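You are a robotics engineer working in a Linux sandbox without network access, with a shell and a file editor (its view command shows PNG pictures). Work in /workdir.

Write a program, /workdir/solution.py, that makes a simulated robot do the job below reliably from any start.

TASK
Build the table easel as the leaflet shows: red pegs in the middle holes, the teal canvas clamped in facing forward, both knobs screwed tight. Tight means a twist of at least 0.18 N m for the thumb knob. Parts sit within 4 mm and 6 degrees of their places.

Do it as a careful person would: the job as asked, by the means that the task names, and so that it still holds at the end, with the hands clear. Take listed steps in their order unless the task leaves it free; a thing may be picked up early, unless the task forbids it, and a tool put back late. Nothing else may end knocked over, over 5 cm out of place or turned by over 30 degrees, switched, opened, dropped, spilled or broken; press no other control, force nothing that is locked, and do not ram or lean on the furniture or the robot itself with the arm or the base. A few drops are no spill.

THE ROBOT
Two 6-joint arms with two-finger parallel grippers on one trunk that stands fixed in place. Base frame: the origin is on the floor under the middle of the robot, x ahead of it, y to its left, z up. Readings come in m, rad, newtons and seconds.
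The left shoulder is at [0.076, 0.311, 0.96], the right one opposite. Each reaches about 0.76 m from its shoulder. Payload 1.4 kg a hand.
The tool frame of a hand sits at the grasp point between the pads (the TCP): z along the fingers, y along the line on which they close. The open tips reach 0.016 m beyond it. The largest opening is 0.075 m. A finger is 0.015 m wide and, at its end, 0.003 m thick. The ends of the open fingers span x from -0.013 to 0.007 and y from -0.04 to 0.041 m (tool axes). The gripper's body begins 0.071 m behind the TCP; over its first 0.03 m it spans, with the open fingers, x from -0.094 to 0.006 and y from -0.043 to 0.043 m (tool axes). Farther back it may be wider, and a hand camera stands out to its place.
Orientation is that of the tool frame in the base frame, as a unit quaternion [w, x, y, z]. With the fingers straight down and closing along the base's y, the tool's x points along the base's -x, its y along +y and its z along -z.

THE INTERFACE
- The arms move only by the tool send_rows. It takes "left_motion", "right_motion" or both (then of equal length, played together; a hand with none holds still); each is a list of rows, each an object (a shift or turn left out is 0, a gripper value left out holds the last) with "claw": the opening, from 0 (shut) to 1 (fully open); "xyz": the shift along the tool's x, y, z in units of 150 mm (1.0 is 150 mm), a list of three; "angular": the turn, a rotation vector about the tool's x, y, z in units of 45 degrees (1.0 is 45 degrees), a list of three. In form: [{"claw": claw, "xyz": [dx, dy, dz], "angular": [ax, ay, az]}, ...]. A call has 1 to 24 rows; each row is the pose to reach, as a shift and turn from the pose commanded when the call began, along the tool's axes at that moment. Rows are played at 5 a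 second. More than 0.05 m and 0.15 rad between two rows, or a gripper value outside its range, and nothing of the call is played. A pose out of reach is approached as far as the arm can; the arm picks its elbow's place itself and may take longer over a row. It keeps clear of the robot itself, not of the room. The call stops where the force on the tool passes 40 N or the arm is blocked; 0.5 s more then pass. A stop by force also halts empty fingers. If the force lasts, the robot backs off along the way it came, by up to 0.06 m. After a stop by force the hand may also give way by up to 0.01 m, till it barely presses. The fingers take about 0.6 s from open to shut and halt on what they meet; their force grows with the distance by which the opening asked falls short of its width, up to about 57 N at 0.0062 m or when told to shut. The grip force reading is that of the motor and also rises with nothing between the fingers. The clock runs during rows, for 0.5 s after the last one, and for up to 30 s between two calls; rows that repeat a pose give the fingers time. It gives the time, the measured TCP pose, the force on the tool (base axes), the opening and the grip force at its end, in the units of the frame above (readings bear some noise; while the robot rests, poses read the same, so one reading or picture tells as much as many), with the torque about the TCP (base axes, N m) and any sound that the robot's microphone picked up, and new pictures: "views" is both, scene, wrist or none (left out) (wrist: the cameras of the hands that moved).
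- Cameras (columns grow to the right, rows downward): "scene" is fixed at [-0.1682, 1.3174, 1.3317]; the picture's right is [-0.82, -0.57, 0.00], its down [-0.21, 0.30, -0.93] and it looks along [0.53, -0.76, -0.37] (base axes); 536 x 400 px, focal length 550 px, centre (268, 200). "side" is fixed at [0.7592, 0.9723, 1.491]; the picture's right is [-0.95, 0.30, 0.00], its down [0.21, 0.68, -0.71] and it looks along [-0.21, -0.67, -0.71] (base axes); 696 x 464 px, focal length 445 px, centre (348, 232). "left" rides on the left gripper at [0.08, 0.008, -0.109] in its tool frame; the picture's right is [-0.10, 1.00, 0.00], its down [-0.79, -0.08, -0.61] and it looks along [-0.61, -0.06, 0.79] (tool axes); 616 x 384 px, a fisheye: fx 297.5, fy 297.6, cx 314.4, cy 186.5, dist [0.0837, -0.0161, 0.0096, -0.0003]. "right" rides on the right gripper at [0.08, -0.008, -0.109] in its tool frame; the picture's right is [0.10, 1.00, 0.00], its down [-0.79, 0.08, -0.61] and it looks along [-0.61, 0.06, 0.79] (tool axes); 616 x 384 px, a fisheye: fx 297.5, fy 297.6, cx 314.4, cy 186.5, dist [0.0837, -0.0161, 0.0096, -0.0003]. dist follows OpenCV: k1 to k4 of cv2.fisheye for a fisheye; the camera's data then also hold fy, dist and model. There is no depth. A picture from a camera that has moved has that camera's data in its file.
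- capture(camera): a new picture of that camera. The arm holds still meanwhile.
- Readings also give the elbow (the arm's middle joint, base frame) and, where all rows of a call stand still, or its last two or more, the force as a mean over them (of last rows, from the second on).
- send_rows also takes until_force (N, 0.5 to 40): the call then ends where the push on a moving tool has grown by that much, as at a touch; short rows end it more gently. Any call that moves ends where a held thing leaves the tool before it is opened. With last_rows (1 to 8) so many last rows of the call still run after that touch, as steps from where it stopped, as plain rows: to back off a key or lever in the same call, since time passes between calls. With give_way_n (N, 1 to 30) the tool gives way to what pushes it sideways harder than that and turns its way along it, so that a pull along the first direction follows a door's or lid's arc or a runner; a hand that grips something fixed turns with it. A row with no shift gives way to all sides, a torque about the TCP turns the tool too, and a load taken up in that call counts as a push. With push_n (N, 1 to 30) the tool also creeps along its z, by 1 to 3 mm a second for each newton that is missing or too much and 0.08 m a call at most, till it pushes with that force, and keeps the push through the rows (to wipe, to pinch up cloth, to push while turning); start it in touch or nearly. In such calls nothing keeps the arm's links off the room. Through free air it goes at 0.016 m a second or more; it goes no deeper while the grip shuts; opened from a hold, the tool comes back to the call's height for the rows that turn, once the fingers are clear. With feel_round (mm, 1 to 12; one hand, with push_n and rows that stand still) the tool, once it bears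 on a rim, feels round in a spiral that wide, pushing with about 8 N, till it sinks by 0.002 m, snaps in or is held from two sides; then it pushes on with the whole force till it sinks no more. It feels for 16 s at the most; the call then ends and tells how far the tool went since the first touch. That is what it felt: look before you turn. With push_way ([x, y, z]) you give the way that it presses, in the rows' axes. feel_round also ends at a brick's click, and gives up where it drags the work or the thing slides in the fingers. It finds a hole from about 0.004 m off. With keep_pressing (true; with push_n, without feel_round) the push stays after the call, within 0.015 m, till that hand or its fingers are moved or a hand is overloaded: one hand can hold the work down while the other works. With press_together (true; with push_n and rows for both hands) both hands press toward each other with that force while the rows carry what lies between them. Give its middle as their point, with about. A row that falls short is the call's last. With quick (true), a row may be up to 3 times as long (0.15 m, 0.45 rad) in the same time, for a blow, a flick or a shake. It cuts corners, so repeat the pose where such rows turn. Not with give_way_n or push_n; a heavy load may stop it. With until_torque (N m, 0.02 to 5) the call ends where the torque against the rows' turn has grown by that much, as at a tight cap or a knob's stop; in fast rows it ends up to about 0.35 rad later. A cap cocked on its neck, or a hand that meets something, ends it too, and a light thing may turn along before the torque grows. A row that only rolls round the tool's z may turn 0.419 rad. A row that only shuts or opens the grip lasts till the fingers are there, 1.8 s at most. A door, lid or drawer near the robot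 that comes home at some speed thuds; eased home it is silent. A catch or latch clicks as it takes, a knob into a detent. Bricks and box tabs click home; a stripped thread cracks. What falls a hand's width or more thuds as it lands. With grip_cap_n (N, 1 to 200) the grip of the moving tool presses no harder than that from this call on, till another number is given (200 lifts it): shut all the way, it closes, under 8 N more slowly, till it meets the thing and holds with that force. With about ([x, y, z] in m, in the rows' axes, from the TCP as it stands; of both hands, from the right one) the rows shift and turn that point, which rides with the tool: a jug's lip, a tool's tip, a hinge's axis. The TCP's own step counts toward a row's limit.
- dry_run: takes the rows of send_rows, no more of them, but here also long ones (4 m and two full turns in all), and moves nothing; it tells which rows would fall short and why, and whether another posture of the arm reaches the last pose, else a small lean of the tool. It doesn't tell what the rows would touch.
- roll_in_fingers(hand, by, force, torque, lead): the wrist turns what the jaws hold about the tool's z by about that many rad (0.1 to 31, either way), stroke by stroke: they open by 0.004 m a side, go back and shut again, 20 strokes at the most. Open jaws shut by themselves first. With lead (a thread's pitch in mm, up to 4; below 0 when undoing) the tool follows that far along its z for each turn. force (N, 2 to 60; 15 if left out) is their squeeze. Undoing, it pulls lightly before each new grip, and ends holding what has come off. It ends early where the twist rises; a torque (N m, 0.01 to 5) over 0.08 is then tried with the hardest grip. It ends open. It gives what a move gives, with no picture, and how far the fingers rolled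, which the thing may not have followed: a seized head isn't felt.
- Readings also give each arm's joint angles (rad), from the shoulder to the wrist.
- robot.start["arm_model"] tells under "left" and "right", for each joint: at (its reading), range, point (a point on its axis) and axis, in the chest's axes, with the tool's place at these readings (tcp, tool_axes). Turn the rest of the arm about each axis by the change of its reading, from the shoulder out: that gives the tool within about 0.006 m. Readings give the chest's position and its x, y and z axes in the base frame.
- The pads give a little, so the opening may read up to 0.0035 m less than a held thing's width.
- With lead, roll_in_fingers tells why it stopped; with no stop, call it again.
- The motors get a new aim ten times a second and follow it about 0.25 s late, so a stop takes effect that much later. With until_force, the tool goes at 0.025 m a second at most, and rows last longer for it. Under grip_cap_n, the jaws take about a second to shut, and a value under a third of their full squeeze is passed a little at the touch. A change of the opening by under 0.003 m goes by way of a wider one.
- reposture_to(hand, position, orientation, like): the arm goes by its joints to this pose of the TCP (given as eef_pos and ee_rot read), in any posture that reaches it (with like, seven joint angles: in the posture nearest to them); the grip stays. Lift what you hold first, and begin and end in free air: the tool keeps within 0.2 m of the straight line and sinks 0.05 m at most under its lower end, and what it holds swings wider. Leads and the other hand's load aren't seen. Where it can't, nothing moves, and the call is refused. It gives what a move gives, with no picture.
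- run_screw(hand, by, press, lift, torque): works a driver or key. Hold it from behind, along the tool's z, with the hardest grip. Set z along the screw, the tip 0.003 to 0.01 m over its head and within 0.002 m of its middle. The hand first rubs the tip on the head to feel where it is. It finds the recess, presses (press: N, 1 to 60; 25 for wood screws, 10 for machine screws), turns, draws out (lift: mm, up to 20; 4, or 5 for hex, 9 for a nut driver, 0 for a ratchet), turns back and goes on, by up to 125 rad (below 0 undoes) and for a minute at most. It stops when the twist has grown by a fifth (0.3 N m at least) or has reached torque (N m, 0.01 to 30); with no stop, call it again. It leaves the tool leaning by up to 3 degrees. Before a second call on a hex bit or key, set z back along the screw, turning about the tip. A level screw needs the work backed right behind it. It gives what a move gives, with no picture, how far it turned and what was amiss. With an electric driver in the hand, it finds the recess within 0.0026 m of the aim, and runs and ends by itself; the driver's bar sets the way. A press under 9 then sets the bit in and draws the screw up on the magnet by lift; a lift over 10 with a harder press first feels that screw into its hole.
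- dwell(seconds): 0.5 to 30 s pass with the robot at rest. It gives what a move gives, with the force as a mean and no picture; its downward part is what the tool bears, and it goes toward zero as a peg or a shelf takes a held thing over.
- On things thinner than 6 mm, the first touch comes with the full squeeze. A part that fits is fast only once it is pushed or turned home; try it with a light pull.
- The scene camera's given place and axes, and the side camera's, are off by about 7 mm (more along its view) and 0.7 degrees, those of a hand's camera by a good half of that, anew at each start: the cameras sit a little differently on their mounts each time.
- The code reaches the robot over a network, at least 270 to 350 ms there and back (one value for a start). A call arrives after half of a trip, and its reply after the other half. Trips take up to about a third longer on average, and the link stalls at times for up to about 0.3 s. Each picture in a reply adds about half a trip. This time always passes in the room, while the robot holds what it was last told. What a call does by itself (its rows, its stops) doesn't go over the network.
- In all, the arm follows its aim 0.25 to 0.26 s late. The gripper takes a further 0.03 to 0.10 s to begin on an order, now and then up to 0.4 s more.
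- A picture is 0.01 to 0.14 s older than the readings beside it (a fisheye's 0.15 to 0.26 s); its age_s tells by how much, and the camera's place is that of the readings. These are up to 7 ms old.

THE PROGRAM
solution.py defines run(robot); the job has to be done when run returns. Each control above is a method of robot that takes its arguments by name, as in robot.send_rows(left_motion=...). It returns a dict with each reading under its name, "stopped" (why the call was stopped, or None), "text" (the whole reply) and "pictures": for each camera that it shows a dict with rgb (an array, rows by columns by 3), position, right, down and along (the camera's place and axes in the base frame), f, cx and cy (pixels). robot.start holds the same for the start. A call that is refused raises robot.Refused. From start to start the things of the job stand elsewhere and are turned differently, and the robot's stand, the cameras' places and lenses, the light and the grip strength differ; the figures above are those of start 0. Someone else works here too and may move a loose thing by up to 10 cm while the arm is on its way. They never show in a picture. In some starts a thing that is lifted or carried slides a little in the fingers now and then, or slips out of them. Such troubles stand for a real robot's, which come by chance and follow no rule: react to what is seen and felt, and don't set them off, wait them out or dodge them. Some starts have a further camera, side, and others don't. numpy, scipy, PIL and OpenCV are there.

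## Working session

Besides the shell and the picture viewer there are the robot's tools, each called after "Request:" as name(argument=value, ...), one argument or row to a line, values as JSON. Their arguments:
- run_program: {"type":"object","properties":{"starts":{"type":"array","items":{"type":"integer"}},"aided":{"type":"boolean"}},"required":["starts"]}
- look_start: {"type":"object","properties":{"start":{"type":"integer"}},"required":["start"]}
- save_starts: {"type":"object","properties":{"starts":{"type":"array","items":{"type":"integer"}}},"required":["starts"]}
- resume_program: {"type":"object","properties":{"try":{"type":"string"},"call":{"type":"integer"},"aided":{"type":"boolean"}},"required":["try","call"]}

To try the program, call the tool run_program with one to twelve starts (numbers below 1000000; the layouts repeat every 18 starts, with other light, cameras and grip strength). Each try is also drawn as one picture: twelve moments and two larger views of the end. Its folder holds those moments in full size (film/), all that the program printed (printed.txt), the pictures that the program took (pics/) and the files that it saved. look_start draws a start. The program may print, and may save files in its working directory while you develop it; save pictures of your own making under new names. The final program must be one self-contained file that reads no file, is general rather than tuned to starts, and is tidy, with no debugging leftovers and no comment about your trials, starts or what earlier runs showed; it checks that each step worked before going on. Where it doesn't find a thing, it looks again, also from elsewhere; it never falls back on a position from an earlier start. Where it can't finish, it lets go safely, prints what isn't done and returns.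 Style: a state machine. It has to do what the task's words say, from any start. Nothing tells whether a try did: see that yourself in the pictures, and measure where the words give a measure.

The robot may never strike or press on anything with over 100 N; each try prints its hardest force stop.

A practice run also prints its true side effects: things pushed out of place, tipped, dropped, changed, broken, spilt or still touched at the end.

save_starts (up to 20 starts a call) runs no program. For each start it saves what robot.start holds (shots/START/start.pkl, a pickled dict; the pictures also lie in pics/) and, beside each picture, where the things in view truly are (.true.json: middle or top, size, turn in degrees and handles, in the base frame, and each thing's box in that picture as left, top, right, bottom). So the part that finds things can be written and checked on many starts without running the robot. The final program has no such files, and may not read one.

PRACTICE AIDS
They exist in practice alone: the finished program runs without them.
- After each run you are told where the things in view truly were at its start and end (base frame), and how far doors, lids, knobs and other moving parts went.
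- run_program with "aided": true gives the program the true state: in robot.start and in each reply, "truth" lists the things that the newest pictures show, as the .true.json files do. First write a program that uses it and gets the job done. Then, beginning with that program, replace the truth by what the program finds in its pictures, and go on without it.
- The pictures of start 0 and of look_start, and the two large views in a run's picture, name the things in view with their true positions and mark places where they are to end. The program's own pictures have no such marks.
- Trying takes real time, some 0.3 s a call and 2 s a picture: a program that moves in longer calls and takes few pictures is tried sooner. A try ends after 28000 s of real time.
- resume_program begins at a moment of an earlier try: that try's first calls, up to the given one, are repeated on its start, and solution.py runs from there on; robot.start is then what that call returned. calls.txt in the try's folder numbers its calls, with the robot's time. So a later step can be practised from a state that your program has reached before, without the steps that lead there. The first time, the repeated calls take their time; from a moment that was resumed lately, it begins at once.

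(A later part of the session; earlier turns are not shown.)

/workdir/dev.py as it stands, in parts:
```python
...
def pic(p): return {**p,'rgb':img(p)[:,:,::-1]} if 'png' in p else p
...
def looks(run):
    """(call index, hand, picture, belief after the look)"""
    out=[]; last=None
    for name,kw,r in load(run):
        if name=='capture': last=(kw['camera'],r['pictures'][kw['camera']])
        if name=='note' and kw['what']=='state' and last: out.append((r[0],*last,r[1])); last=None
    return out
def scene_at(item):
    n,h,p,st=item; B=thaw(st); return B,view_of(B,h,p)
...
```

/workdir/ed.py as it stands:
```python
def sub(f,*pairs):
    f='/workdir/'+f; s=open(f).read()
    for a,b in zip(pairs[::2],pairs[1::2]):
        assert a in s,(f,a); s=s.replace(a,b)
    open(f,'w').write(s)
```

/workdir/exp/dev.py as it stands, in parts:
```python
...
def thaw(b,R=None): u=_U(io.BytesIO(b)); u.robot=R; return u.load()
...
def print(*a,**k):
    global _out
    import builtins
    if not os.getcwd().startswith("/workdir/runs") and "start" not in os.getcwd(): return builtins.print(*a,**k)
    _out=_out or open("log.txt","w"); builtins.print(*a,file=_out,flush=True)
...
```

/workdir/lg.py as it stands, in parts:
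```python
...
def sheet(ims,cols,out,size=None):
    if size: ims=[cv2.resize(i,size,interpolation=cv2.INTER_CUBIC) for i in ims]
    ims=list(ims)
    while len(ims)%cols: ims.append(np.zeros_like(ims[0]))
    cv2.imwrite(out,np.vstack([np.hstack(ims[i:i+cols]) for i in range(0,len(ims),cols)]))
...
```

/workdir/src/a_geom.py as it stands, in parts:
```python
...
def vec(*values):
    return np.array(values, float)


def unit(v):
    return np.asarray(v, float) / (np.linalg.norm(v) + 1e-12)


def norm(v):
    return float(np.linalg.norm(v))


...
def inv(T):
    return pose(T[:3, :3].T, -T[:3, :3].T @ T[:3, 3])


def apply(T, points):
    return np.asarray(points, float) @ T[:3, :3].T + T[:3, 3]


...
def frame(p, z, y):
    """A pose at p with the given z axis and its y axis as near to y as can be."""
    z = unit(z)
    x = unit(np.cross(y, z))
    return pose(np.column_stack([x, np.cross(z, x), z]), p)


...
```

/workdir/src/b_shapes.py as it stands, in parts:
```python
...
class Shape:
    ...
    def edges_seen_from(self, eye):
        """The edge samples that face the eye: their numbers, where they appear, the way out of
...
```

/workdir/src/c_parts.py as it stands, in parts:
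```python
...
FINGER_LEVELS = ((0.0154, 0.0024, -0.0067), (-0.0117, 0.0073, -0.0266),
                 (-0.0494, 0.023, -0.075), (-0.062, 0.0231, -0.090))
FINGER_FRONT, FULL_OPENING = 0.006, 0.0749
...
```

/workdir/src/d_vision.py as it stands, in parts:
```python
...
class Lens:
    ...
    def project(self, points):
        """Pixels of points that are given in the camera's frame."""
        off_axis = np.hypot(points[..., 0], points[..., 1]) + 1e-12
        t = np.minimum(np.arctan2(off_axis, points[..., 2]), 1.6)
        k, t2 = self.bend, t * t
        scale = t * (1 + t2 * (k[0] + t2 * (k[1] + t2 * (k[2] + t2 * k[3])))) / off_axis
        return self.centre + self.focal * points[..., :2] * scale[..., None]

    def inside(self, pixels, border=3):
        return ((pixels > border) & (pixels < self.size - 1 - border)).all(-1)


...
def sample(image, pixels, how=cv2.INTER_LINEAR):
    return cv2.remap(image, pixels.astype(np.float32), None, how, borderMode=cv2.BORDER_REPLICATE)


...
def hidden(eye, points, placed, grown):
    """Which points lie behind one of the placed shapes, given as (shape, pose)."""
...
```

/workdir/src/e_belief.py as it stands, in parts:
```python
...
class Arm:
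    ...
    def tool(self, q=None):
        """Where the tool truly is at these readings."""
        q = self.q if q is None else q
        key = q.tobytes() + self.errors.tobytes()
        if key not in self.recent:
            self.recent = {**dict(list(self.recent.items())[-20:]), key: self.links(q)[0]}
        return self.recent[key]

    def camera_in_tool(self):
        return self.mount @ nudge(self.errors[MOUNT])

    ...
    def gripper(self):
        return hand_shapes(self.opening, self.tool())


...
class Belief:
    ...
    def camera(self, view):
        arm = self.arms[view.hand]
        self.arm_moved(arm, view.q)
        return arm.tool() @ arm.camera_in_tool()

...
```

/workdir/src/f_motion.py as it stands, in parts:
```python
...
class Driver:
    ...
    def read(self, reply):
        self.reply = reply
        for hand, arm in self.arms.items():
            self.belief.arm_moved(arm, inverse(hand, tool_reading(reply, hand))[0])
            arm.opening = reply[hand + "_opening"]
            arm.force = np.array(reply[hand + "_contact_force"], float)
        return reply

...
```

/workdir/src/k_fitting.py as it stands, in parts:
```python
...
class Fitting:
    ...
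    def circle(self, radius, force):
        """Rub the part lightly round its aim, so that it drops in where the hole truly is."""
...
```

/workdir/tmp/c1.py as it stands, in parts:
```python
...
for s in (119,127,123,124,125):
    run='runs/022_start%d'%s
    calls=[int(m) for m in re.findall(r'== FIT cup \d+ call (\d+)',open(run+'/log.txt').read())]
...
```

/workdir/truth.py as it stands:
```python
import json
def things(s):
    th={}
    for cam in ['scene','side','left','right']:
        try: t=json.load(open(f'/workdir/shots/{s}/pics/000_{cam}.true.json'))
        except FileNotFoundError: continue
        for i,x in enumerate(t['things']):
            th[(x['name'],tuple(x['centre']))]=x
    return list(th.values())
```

View /workdir/tmp/a.png

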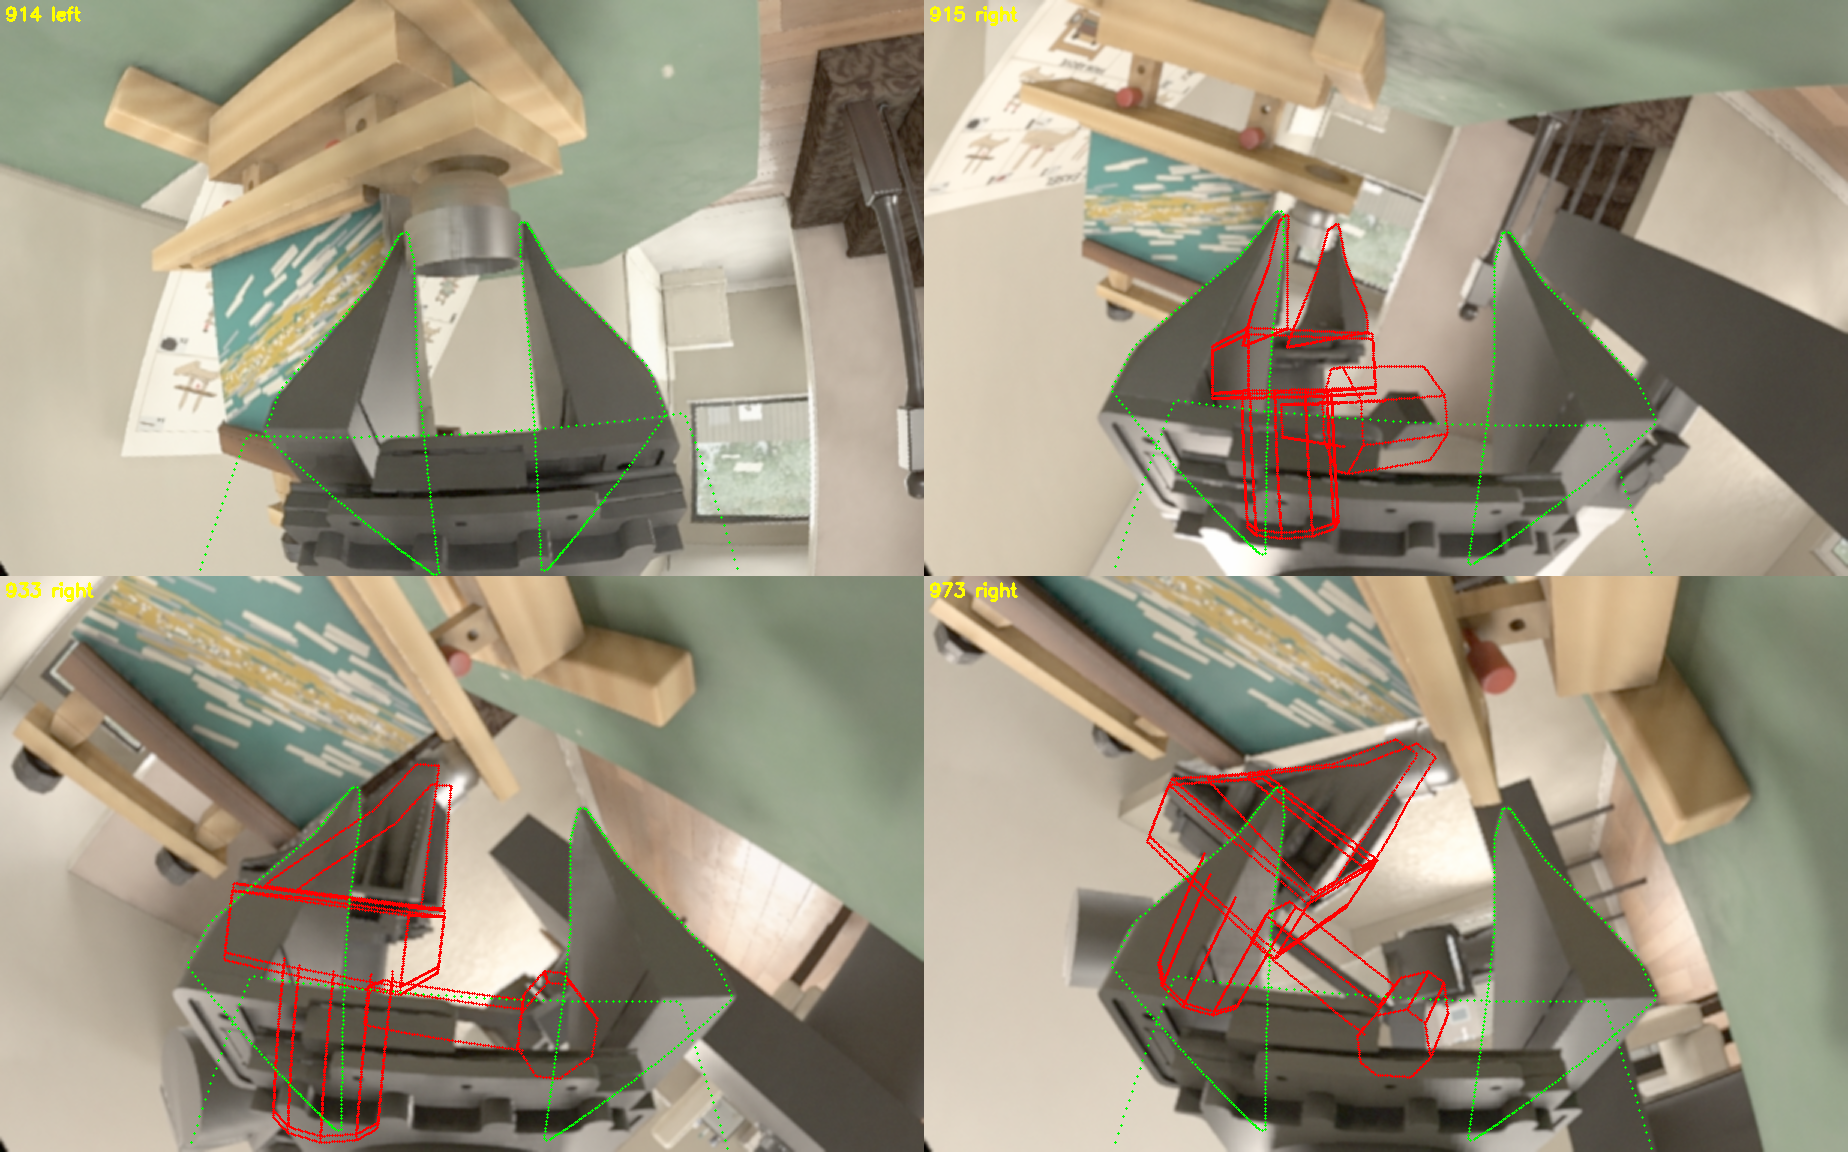

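```bash
cd /workdir; export OMP_NUM_THREADS=1 OPENBLAS_NUM_THREADS=1; cat > tmp/c3.py <<'E'
exec(open('dev.py').read())
C_=[]
for s in (119,127,124,126):
    run='runs/022_start%d'%s
    for it in looks(run):
        B=thaw(it[3]); a=B.arms[it[1]]; o=[x for x in B.arms.values() if x is not a][0]
        C=a.tool()@a.camera_in_tool(); T=o.tool(); P=apply(T,vec(-0.045,0,-0.04)); c=apply(inv(C),P)
        if c[2]<0.02 or not a.lens.inside(a.lens.project(c),50): continue
        if hidden(C[:3,3],apply(T,np.array([vec(-0.045,0,-0.04),vec(-0.08,0,-0.06)])),[(b.shape,b.pose) for b in B.bodies]+a.gripper(),0.003).any(): continue
        d=unit(apply(inv(T),C[:3,3])-vec(-0.045,0,-0.04))
        C_.append((norm(c),d,run,it))
print(len(C_))
want=[vec(-1,0,0.3),vec(-1,0,1),vec(-0.5,0,1),vec(-0.7,0.7,0.3),vec(-0.7,-0.7,0.3),vec(0,1,0),vec(0,-1,0),vec(0,0.5,1),vec(-1,0,-0.3)]
ims=[];px=480;size=0.17
for w in want:
    dist,d,run,it=min(C_,key=lambda x:x[0]+0.4*norm(x[1]-unit(w)))
    B,v=scene_at(it); a=B.arms[it[1]]; o=[x for x in B.arms.values() if x is not a][0]; C=B.camera(v); eye=C[:3,3]; T=o.tool(); P=apply(T,vec(-0.045,0,-0.04))
    F=frame(eye,P-eye,T[:3,2] if abs(d[2])<0.8 else T[:3,0]); u=(np.arange(px)-px/2+.5)/px*size
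    G=np.dstack([*np.meshgrid(u,u),np.full((px,px),dist)])
    im=sample(np.array(pic(it[2])['rgb'],np.float32),v.project(apply(inv(C)@F,G)),cv2.INTER_LANCZOS4); im=np.ascontiguousarray((255*(im[:,:,::-1]/255).clip(0,1)**0.5).astype(np.uint8))
    for sh,TT in o.gripper():
        kk,Q,_,_=sh.edges_seen_from(apply(inv(TT),eye)); Q=apply(inv(F)@TT,Q)
        for x,y in (Q[:,:2]/Q[:,2:]*dist/size*px+px/2)[::2]: cv2.circle(im,(int(x),int(y)),1,(0,0,255),-1)
    cv2.putText(im,'%s %d d%.0f %s op%.0f'%(run[-3:],it[0],dist*1e3,np.round(d,1).tolist(),o.opening*1e3),(3,14),0,0.5,(0,255,255)); ims.append(im)
sheet(ims,3,'tmp/a.png')
E
python3 tmp/c3.py
```

```text
245
```

View /workdir/tmp/a.png

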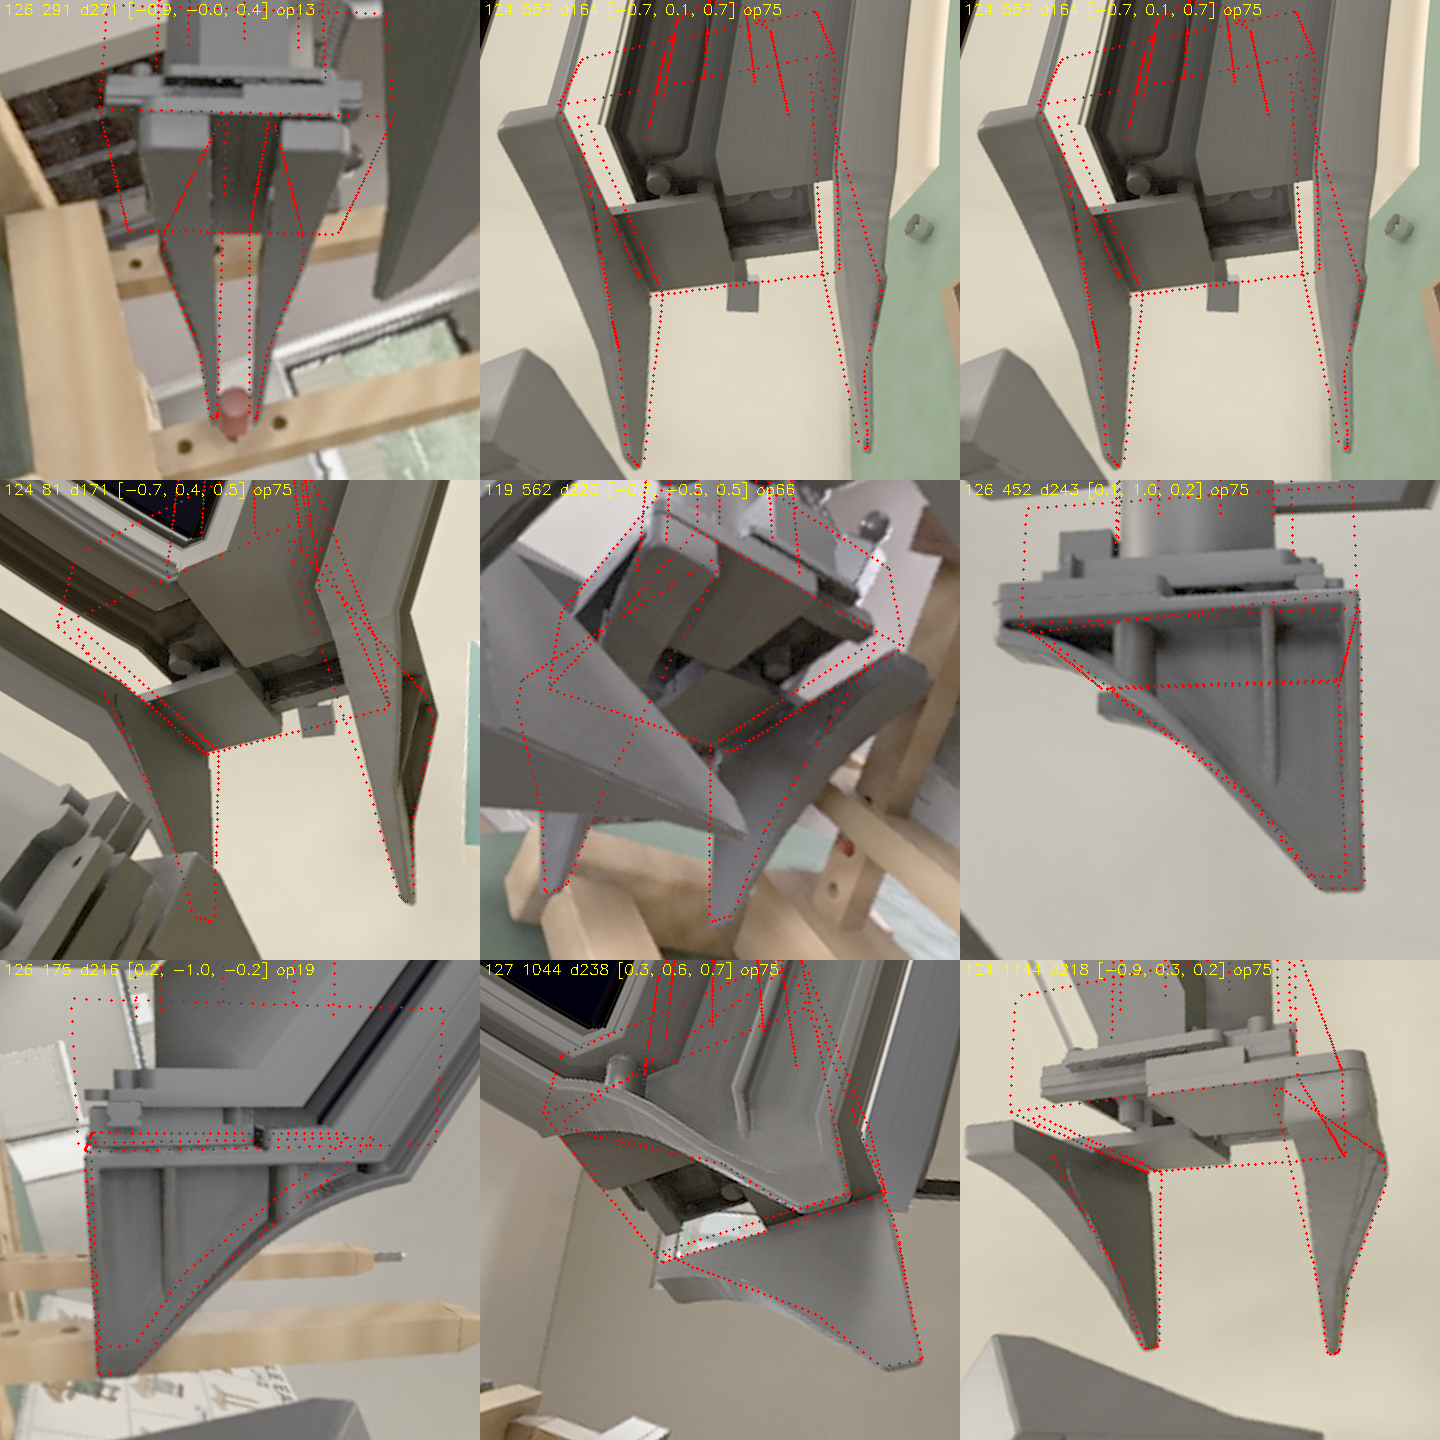

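```bash
cd /workdir; export OMP_NUM_THREADS=1 OPENBLAS_NUM_THREADS=1; grep -n "FINGERS\|FINGER_\|jaws(" src/*.py | cut -c1-170; cat src/e_belief.py
```

```text
src/c_parts.py:85:FINGER_LEVELS = ((0.0154, 0.0024, -0.0067), (-0.0117, 0.0073, -0.0266),
src/c_parts.py:87:FINGER_FRONT, FULL_OPENING = 0.006, 0.0749
src/c_parts.py:91:    a, b, c, d = (np.array([(FINGER_FRONT, 0, z), (FINGER_FRONT, side * thick, z), (back, 0, z),
src/c_parts.py:92:                            (back, side * 0.002, z)]) for z, thick, back in FINGER_LEVELS)
src/c_parts.py:96:FINGERS = {side: finger_shape(side) for side in BOTH}
src/c_parts.py:106:def jaws(opening):
src/c_parts.py:109:                  for s in BOTH for solid in FINGERS[s].solids], crease=np.pi)
src/e_belief.py:42:    return [(jaws(round(opening * 1000)), T), (PALM, T @ shift(0, 0, 0.004))]
src/e_belief.py:305:        shape = jaws(round(arm.opening * 1000))
src/f_motion.py:37:    fingers = jaws(round(opening * 1000))
src/f_motion.py:60:        moving = [(shape, poses) for shape in (jaws(round(self.opening * 1000)), PALM, CAMERA)]
src/f_motion.py:80:        for still in (jaws(round(self.other.opening * 1000)), PALM, CAMERA):
src/h_plans.py:226:    return ([(shape, T @ hold.T) for T in path for shape in (jaws(50), PALM, CAMERA)]
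src/h_plans.py:246:            tips = lowest(jaws(round(opening * 1000)), path[0] @ np.array([hold.T for hold in group]))
src/j_hands.py:73:        room.obstacles += [(shape, T) for T in lines for shape in (jaws(40), PALM, CAMERA)]
src/m_pushing.py:107:                       for shape in (jaws(round(opening * 1000)), PALM, CAMERA)], axis=0)
src/m_pushing.py:117:        self.shape, self.local = (SHAPES["upright"], inv(grasp.T)) if grasp else (jaws(0), np.eye(4))
from d_vision import *

# ---------------------------------------------------------------- what is believed about arms and parts

# Standard deviations of an arm's unknowns. Its joints truly stand off their readings by an offset,
# a gain, a sag under gravity and a play that changes with every move; its camera and its fingers
# sit a little off their places.
ARM_DOUBT = np.concatenate([
    vec(15, 30, 35, 45, 25, 30), vec(8, 10, 14, 10, 5, 4), vec(0, 2, 4, 12, 15, 12),
    vec(3.5, 2.5, 2.5, 3, 3, 3), vec(3, 3, 5, 12, 12, 12), vec(1, 1, 1, 6, 6, 6)]) * 1e-3
OFFSET, GAIN, SAG, PLAY, MOUNT, TIP = (slice(6 * k, 6 * k + 6) for k in range(6))
USUAL_JOINTS = vec(0, 0.6, 1.7, 0.5, 0, 0)
PLAY_KEPT = vec(0.75, 1, 1, 1, 0.97, 0.97)
MOST_BODIES = 17

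PAINT = {"foot": ("wood",), "upright": ("wood",), "ledge": ("wood",), "rail": ("wood",),
         "clamp": ("maroon",), "peg": ("red",), "knob": ("black",), "cup": ("steel", "black"),
         "canvas": ("teal", "linen"), "peg block": ("brown",), "canvas block": ("brown",),
         "leaflet": ("white",)}


def nudge(v):
    return pose(rotation(v[3:]), v[:3])


def lever(T, pivot):
    """Turns a small motion in the frame T into one of the pivot, along the base's axes."""
    R = T[:3, :3]
    return np.block([[R, np.cross(R.T, pivot - T[:3, 3]).T], [np.zeros((3, 3)), R]])


def fit_floor(camera, shape, T):
    """The covariance of the error that all of a shape's edges in one picture share."""
    ray = apply(T, shape.middle) - camera[:3, 3]
    across = 1e-4 + 8e-4 * norm(ray) + 3e-3 * norm(ray) ** 2
    floor = np.diag(np.repeat([across, 1e-3 + across / shape.radius / 2], 3) ** 2)
    floor[:3, :3] += np.outer(ray, ray) * (across / shape.radius / 2) ** 2
    return floor


def hand_shapes(opening, T):
    return [(jaws(round(opening * 1000)), T), (PALM, T @ shift(0, 0, 0.004))]


def gravity_torques(hand, q):
    T, places, ways = forward(hand, q, True)
    weights = ((12, places[..., 1:3, :].mean(-2)), (9, places[..., 2:4, :].mean(-2)),
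               (5, places[..., 4, :]), (7, T[..., :3, :] @ vec(-0.04, 0, -0.1, 1)))
    torques = np.zeros(np.shape(q))
    for (weight, centre), last in zip(weights, (2, 3, 4, 6)):
        arm = np.cross(centre[..., None, :] - places, -weight * EZ)
        torques[..., :last] += (ways * arm).sum(-1)[..., :last]
    return torques - vec(0, 6, 3, 0, 0, 0)


class Arm:
    """An arm's readings, its last command and its errors as far as they are known."""

    def __init__(self, hand, first, mount):
        self.hand, self.mount = hand, mount
        self.slots = slice(first, first + len(ARM_DOUBT))
        self.errors = np.zeros(len(ARM_DOUBT))
        self.q, self.opening, self.force = np.zeros(6), FULL_OPENING, np.zeros(3)
        self.table_colour = USUAL_TABLE_COLOUR
        self.command, self.aim, self.lens = np.eye(4), self.q, None
        self.bias, self.rests, self.recent = np.zeros(6), 0, {}

    def terms(self, q):
        return np.ones(6), q - USUAL_JOINTS, gravity_torques(self.hand, q), np.ones(6)

    def joint_errors(self, q):
        return sum(self.errors[part] * term
                   for part, term in zip((OFFSET, GAIN, SAG, PLAY), self.terms(q)))

    def links(self, q):
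        T, places, ways = forward(self.hand, q + self.joint_errors(q), True)
        return T @ nudge(self.errors[TIP]), places, ways

    def tool(self, q=None):
        """Where the tool truly is at these readings."""
        q = self.q if q is None else q
        key = q.tobytes() + self.errors.tobytes()
        if key not in self.recent:
            self.recent = {**dict(list(self.recent.items())[-20:]), key: self.links(q)[0]}
        return self.recent[key]

    def camera_in_tool(self):
        return self.mount @ nudge(self.errors[MOUNT])

    def solve(self, T):
        """The readings at which the tool is truly at T, and the room that the joints have there."""
        true, bend = inverse(self.hand, T @ inv(nudge(self.errors[TIP])))
        q = true - self.joint_errors(true - self.errors[OFFSET])
        return q, np.minimum(joint_room(q), bend - 0.1)

    def jacobian(self, pivot, with_mount):
        """How a point of the tool (or of the camera) moves with this arm's errors."""
        T, places, ways = self.links(self.q)
        joints = np.vstack([np.cross(ways, pivot - places).T, ways.T])
        return np.hstack([joints * term for term in self.terms(self.q)]
                         + [lever(T @ self.camera_in_tool(), pivot) * with_mount, lever(T, pivot)])

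    def gripper(self):
        return hand_shapes(self.opening, self.tool())


class Body:
    """A thing in the room: on the table (no parent), in a hand (an Arm) or on another body.
    missed counts the pictures in a row that should have shown it and did not."""

    def __init__(self, kind, slots, T):
        self.kind, self.shape, self.slots = kind, SHAPES[kind], slots
        self.parent, self.local, self.missed = None, T, 0
        self.home = self.last_rest = T

    @property
    def pose(self):
        return frame_of(self.parent) @ self.local

    @property
    def middle(self):
        return apply(self.pose, self.shape.middle)

    def looks_from(self, eye):
        """The shape and the colours to go by; from in front, those of the canvas's painted face."""
        if self.kind == "canvas" and unit(eye - self.middle) @ self.pose[:3, 1] < -0.25:
            return PAINTING, ("teal",)
        return self.shape, PAINT[self.kind]


def frame_of(parent):
    if parent is None:
        return np.eye(4)
    return parent.tool() if isinstance(parent, Arm) else parent.pose


class Belief:
    """A Kalman filter over both arms' errors and the poses of all bodies."""

    def __init__(self, mounts):
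        n = len(ARM_DOUBT)
        self.arms = {hand: Arm(hand, k * n, mounts[hand]) for k, hand in enumerate(HANDS)}
        self.bodies, self.table = [], None
        self.spread = np.zeros((2 * n + 6 * MOST_BODIES,) * 2)
        self.random = np.random.default_rng(0)
        for arm in self.arms.values():
            self.reset(arm.slots, np.diag(ARM_DOUBT ** 2))

    def reset(self, slots, spread):
        self.spread[slots, :] = self.spread[:, slots] = 0
        self.spread[slots, slots] = spread

    def all(self, kind):
        return [body for body in self.bodies if body.kind == kind]

    def placed(self, without=()):
        """The bodies as (shape, pose), but for these and what they carry."""
        return [(body.shape, body.pose) for body in self.bodies
                if body not in without and (body.parent is None or body.parent not in without)]

    def held(self, arm):
        return next((body for body in self.bodies if body.parent is arm), None)

    def add(self, kind, T, doubt):
        self.bodies.append(self.suppose(kind, T, doubt, len(self.bodies)))
        return self.bodies[-1]

    def suppose(self, kind, T, doubt, number=MOST_BODIES - 1):
        """A body at T that is not counted among the known ones."""
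        first = 2 * len(ARM_DOUBT) + 6 * number
        body = Body(kind, slice(first, first + 6), T)
        self.put(body, None, T, doubt)
        return body

    @contextlib.contextmanager
    def lacking(self, bodies):
        """For a while, leave these bodies and what they carry out of the known ones."""
        known = self.bodies
        self.bodies = [b for b in known if b not in bodies and b.parent not in bodies]
        try:
            yield
        finally:
            self.bodies = known

    @property
    def foot(self):
        return self.all("foot")[0]

    def block_under(self, body):
        return next((block for block in self.bodies if body in self.riders(block)), None)

    def riders(self, body):
        """What stands in this block."""
        return [b for b in self.bodies if b.parent is None and body.kind == b.kind + " block"
                and b.pose[2, 2] > 0.9 and body.shape.depth(apply(inv(body.pose), b.pose[:3, 3])) < 0.004]

    def put(self, body, parent, T, doubt):
        """Start anew with the body at T, carried by the parent. See loosen for the doubt."""
        body.parent, body.local = parent, inv(frame_of(parent)) @ T
        body.last_rest = T if parent is None else body.last_rest
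        self.reset(body.slots, 0)
        self.loosen(body, doubt)

    def loosen(self, body, doubt, axes=None):
        """Add doubt about a body's pose: three shifts and three turns about a frame's axes
        (the base's axes at the body's middle, unless a frame is given)."""
        axes = shift(*body.middle) if axes is None else axes
        A = np.linalg.solve(lever(body.pose, body.middle), lever(axes, body.middle))
        A[5] *= body.kind not in ROUND
        self.spread[body.slots, body.slots] += A @ np.diag(np.square(doubt)) @ A.T

    def arm_moved(self, arm, q):
        way = np.abs(q - arm.q).max()
        arm.q = q
        if way > 0.002:
            kept = PLAY_KEPT * np.exp(-way / 0.6)
            play = slice(arm.slots.start + PLAY.start, arm.slots.start + PLAY.stop)
            arm.errors[PLAY] *= kept
            self.spread[play, :] *= kept[:, None]
            self.spread[:, play] *= kept
            self.spread[play, play] += np.diag((1 - kept ** 2) * ARM_DOUBT[PLAY] ** 2)

    def jacobian(self, thing, pivot, with_mount=False):
        """How a point that rides with a body or an arm moves with all the unknowns."""
        J = np.zeros((6, len(self.spread)))
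        while isinstance(thing, Body):
            J[:, thing.slots] = lever(thing.pose, pivot)
            thing = thing.parent
        if thing is not None:
            J[:, thing.slots] = thing.jacobian(pivot, with_mount)
        return J

    def doubt_between(self, a, b, point):
        """The covariance of how a stands to b, at this point."""
        J = self.jacobian(a, point) - self.jacobian(b, point)
        return J @ self.spread @ J.T

    def camera(self, view):
        arm = self.arms[view.hand]
        self.arm_moved(arm, view.q)
        return arm.tool() @ arm.camera_in_tool()

    def scenery(self, view, without=None):
        """Everything that may stand in the camera's way in a view, as (shape, pose)."""
        return [(body.shape, body.pose) for body in self.bodies if body is not without] + view.hands(self)

    def fit(self, view, body):
        camera = self.camera(view)
        J = self.jacobian(body, body.middle) - self.jacobian(self.arms[view.hand], body.middle, True)
        alike = [(other.shape, other.pose) for other in self.bodies
                 if other is not body and set(PAINT[other.kind]) & set(PAINT[body.kind])]
        floor, (shape, colours) = fit_floor(camera, body.shape, body.pose), body.looks_from(camera[:3, 3])
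        fit = Fit(view, camera, shape, body.pose, colours, J @ self.spread @ J.T + floor,
                  self.scenery(view, body), alike, self.random)
        fit.jacobian, fit.floor = J, floor
        if "linen" in colours and fit.quality < 0.75:  # bare linen is as pale as the walls
            fit.quality = fit.evidence = fit.lines = 0.0
        return fit

    def learn(self, fit):
        link = self.spread @ fit.jacobian.T
        spread = fit.jacobian @ link + fit.floor
        change = link @ np.linalg.solve(spread, fit.motion)
        self.spread -= link @ np.linalg.solve(np.eye(6) + fit.precision @ spread, fit.precision) @ link.T
        self.spread = (self.spread + self.spread.T) / 2
        for arm in self.arms.values():
            arm.errors += change[arm.slots]
        for body in self.bodies:
            body.local = body.local @ nudge(change[body.slots])

    def observe(self, view, bodies, needed=None):
        """Fit these bodies to the picture in turn and learn from the good fits; for the needed
        one, a fair fit will do."""
        fits = {}
        for body in bodies:
            fit = self.fit(view, body)
            if fit.quality < 0.75 and fit.lines > 12:
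                before = self.spread.copy()
                self.unsettle(body)
                wider = self.fit(view, body)
                if wider.quality > max(GOOD_FIT, fit.quality + 0.15):
                    fit = wider
                else:
                    self.spread = before
            if fit.good or body is needed and fit.quality > FAIR_FIT:
                self.learn(fit)
                body.missed = 0
            elif fit.lines > 15 and fit.quality < NO_FIT and (body is needed or body.parent is None):
                body.missed += 1
            fits[body] = fit
        return fits

    def unsettle(self, body):
        """Allow for the body having been pushed, or having slid in the fingers."""
        if body.parent is None:
            self.loosen(body, (0.006, 0.006, 0, 0, 0, 0.06))
        elif isinstance(body.parent, Arm):
            self.loosen(body, (0.004, 0.0005, 0.004, 0.02, 0.12, 0.02), body.parent.tool())
        else:
            self.loosen(body, (0.002, 0.002, 0.008, 0.04, 0.03, 0.01), body.pose)

    def seat_camera(self, view):
        """Learn from the open fingers' outlines how the camera sits on the hand."""
        arm = self.arms[view.hand]
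        shape = jaws(round(arm.opening * 1000))
        camera, T = self.camera(view), arm.tool()
        pivot = apply(T, shape.middle)
        J = self.jacobian(arm, pivot) - self.jacobian(arm, pivot, True)
        floor = fit_floor(camera, shape, T)
        fit = Fit(view, camera, shape, T, ("black", "steel"), J @ self.spread @ J.T + floor,
                  [(PALM, T @ shift(0, 0, 0.012))], [], self.random)
        fit.jacobian, fit.floor = J, floor
        if fit.quality > 0.5:
            self.learn(fit)
        return fit
```

```bash
cd /workdir; export OMP_NUM_THREADS=1 OPENBLAS_NUM_THREADS=1; python3 - <<'E'
from ed import sub
sub('src/c_parts.py','''FINGER_LEVELS = ((0.0154, 0.0024, -0.0067), (-0.0117, 0.0073, -0.0266),
                 (-0.0494, 0.023, -0.075), (-0.062, 0.0231, -0.090))''','''FINGER_LEVELS = ((0.0154, 0.0024, -0.0067), (-0.0117, 0.0073, -0.0266),
                 (-0.0494, 0.023, -0.082), (-0.062, 0.0231, -0.097))''',
'''    a, b, c, d = (np.array([(FINGER_FRONT, 0, z), (FINGER_FRONT, side * thick, z), (back, 0, z),
                            (back, side * 0.002, z)]) for z, thick, back in FINGER_LEVELS)''',
'''    a, b, c, d = (np.array([(x, y, z) for x in (FINGER_FRONT, back) for y in (0, side * thick)])
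                  for z, thick, back in FINGER_LEVELS)''')
E
python3 tmp/c3.py
```

```text
245
```

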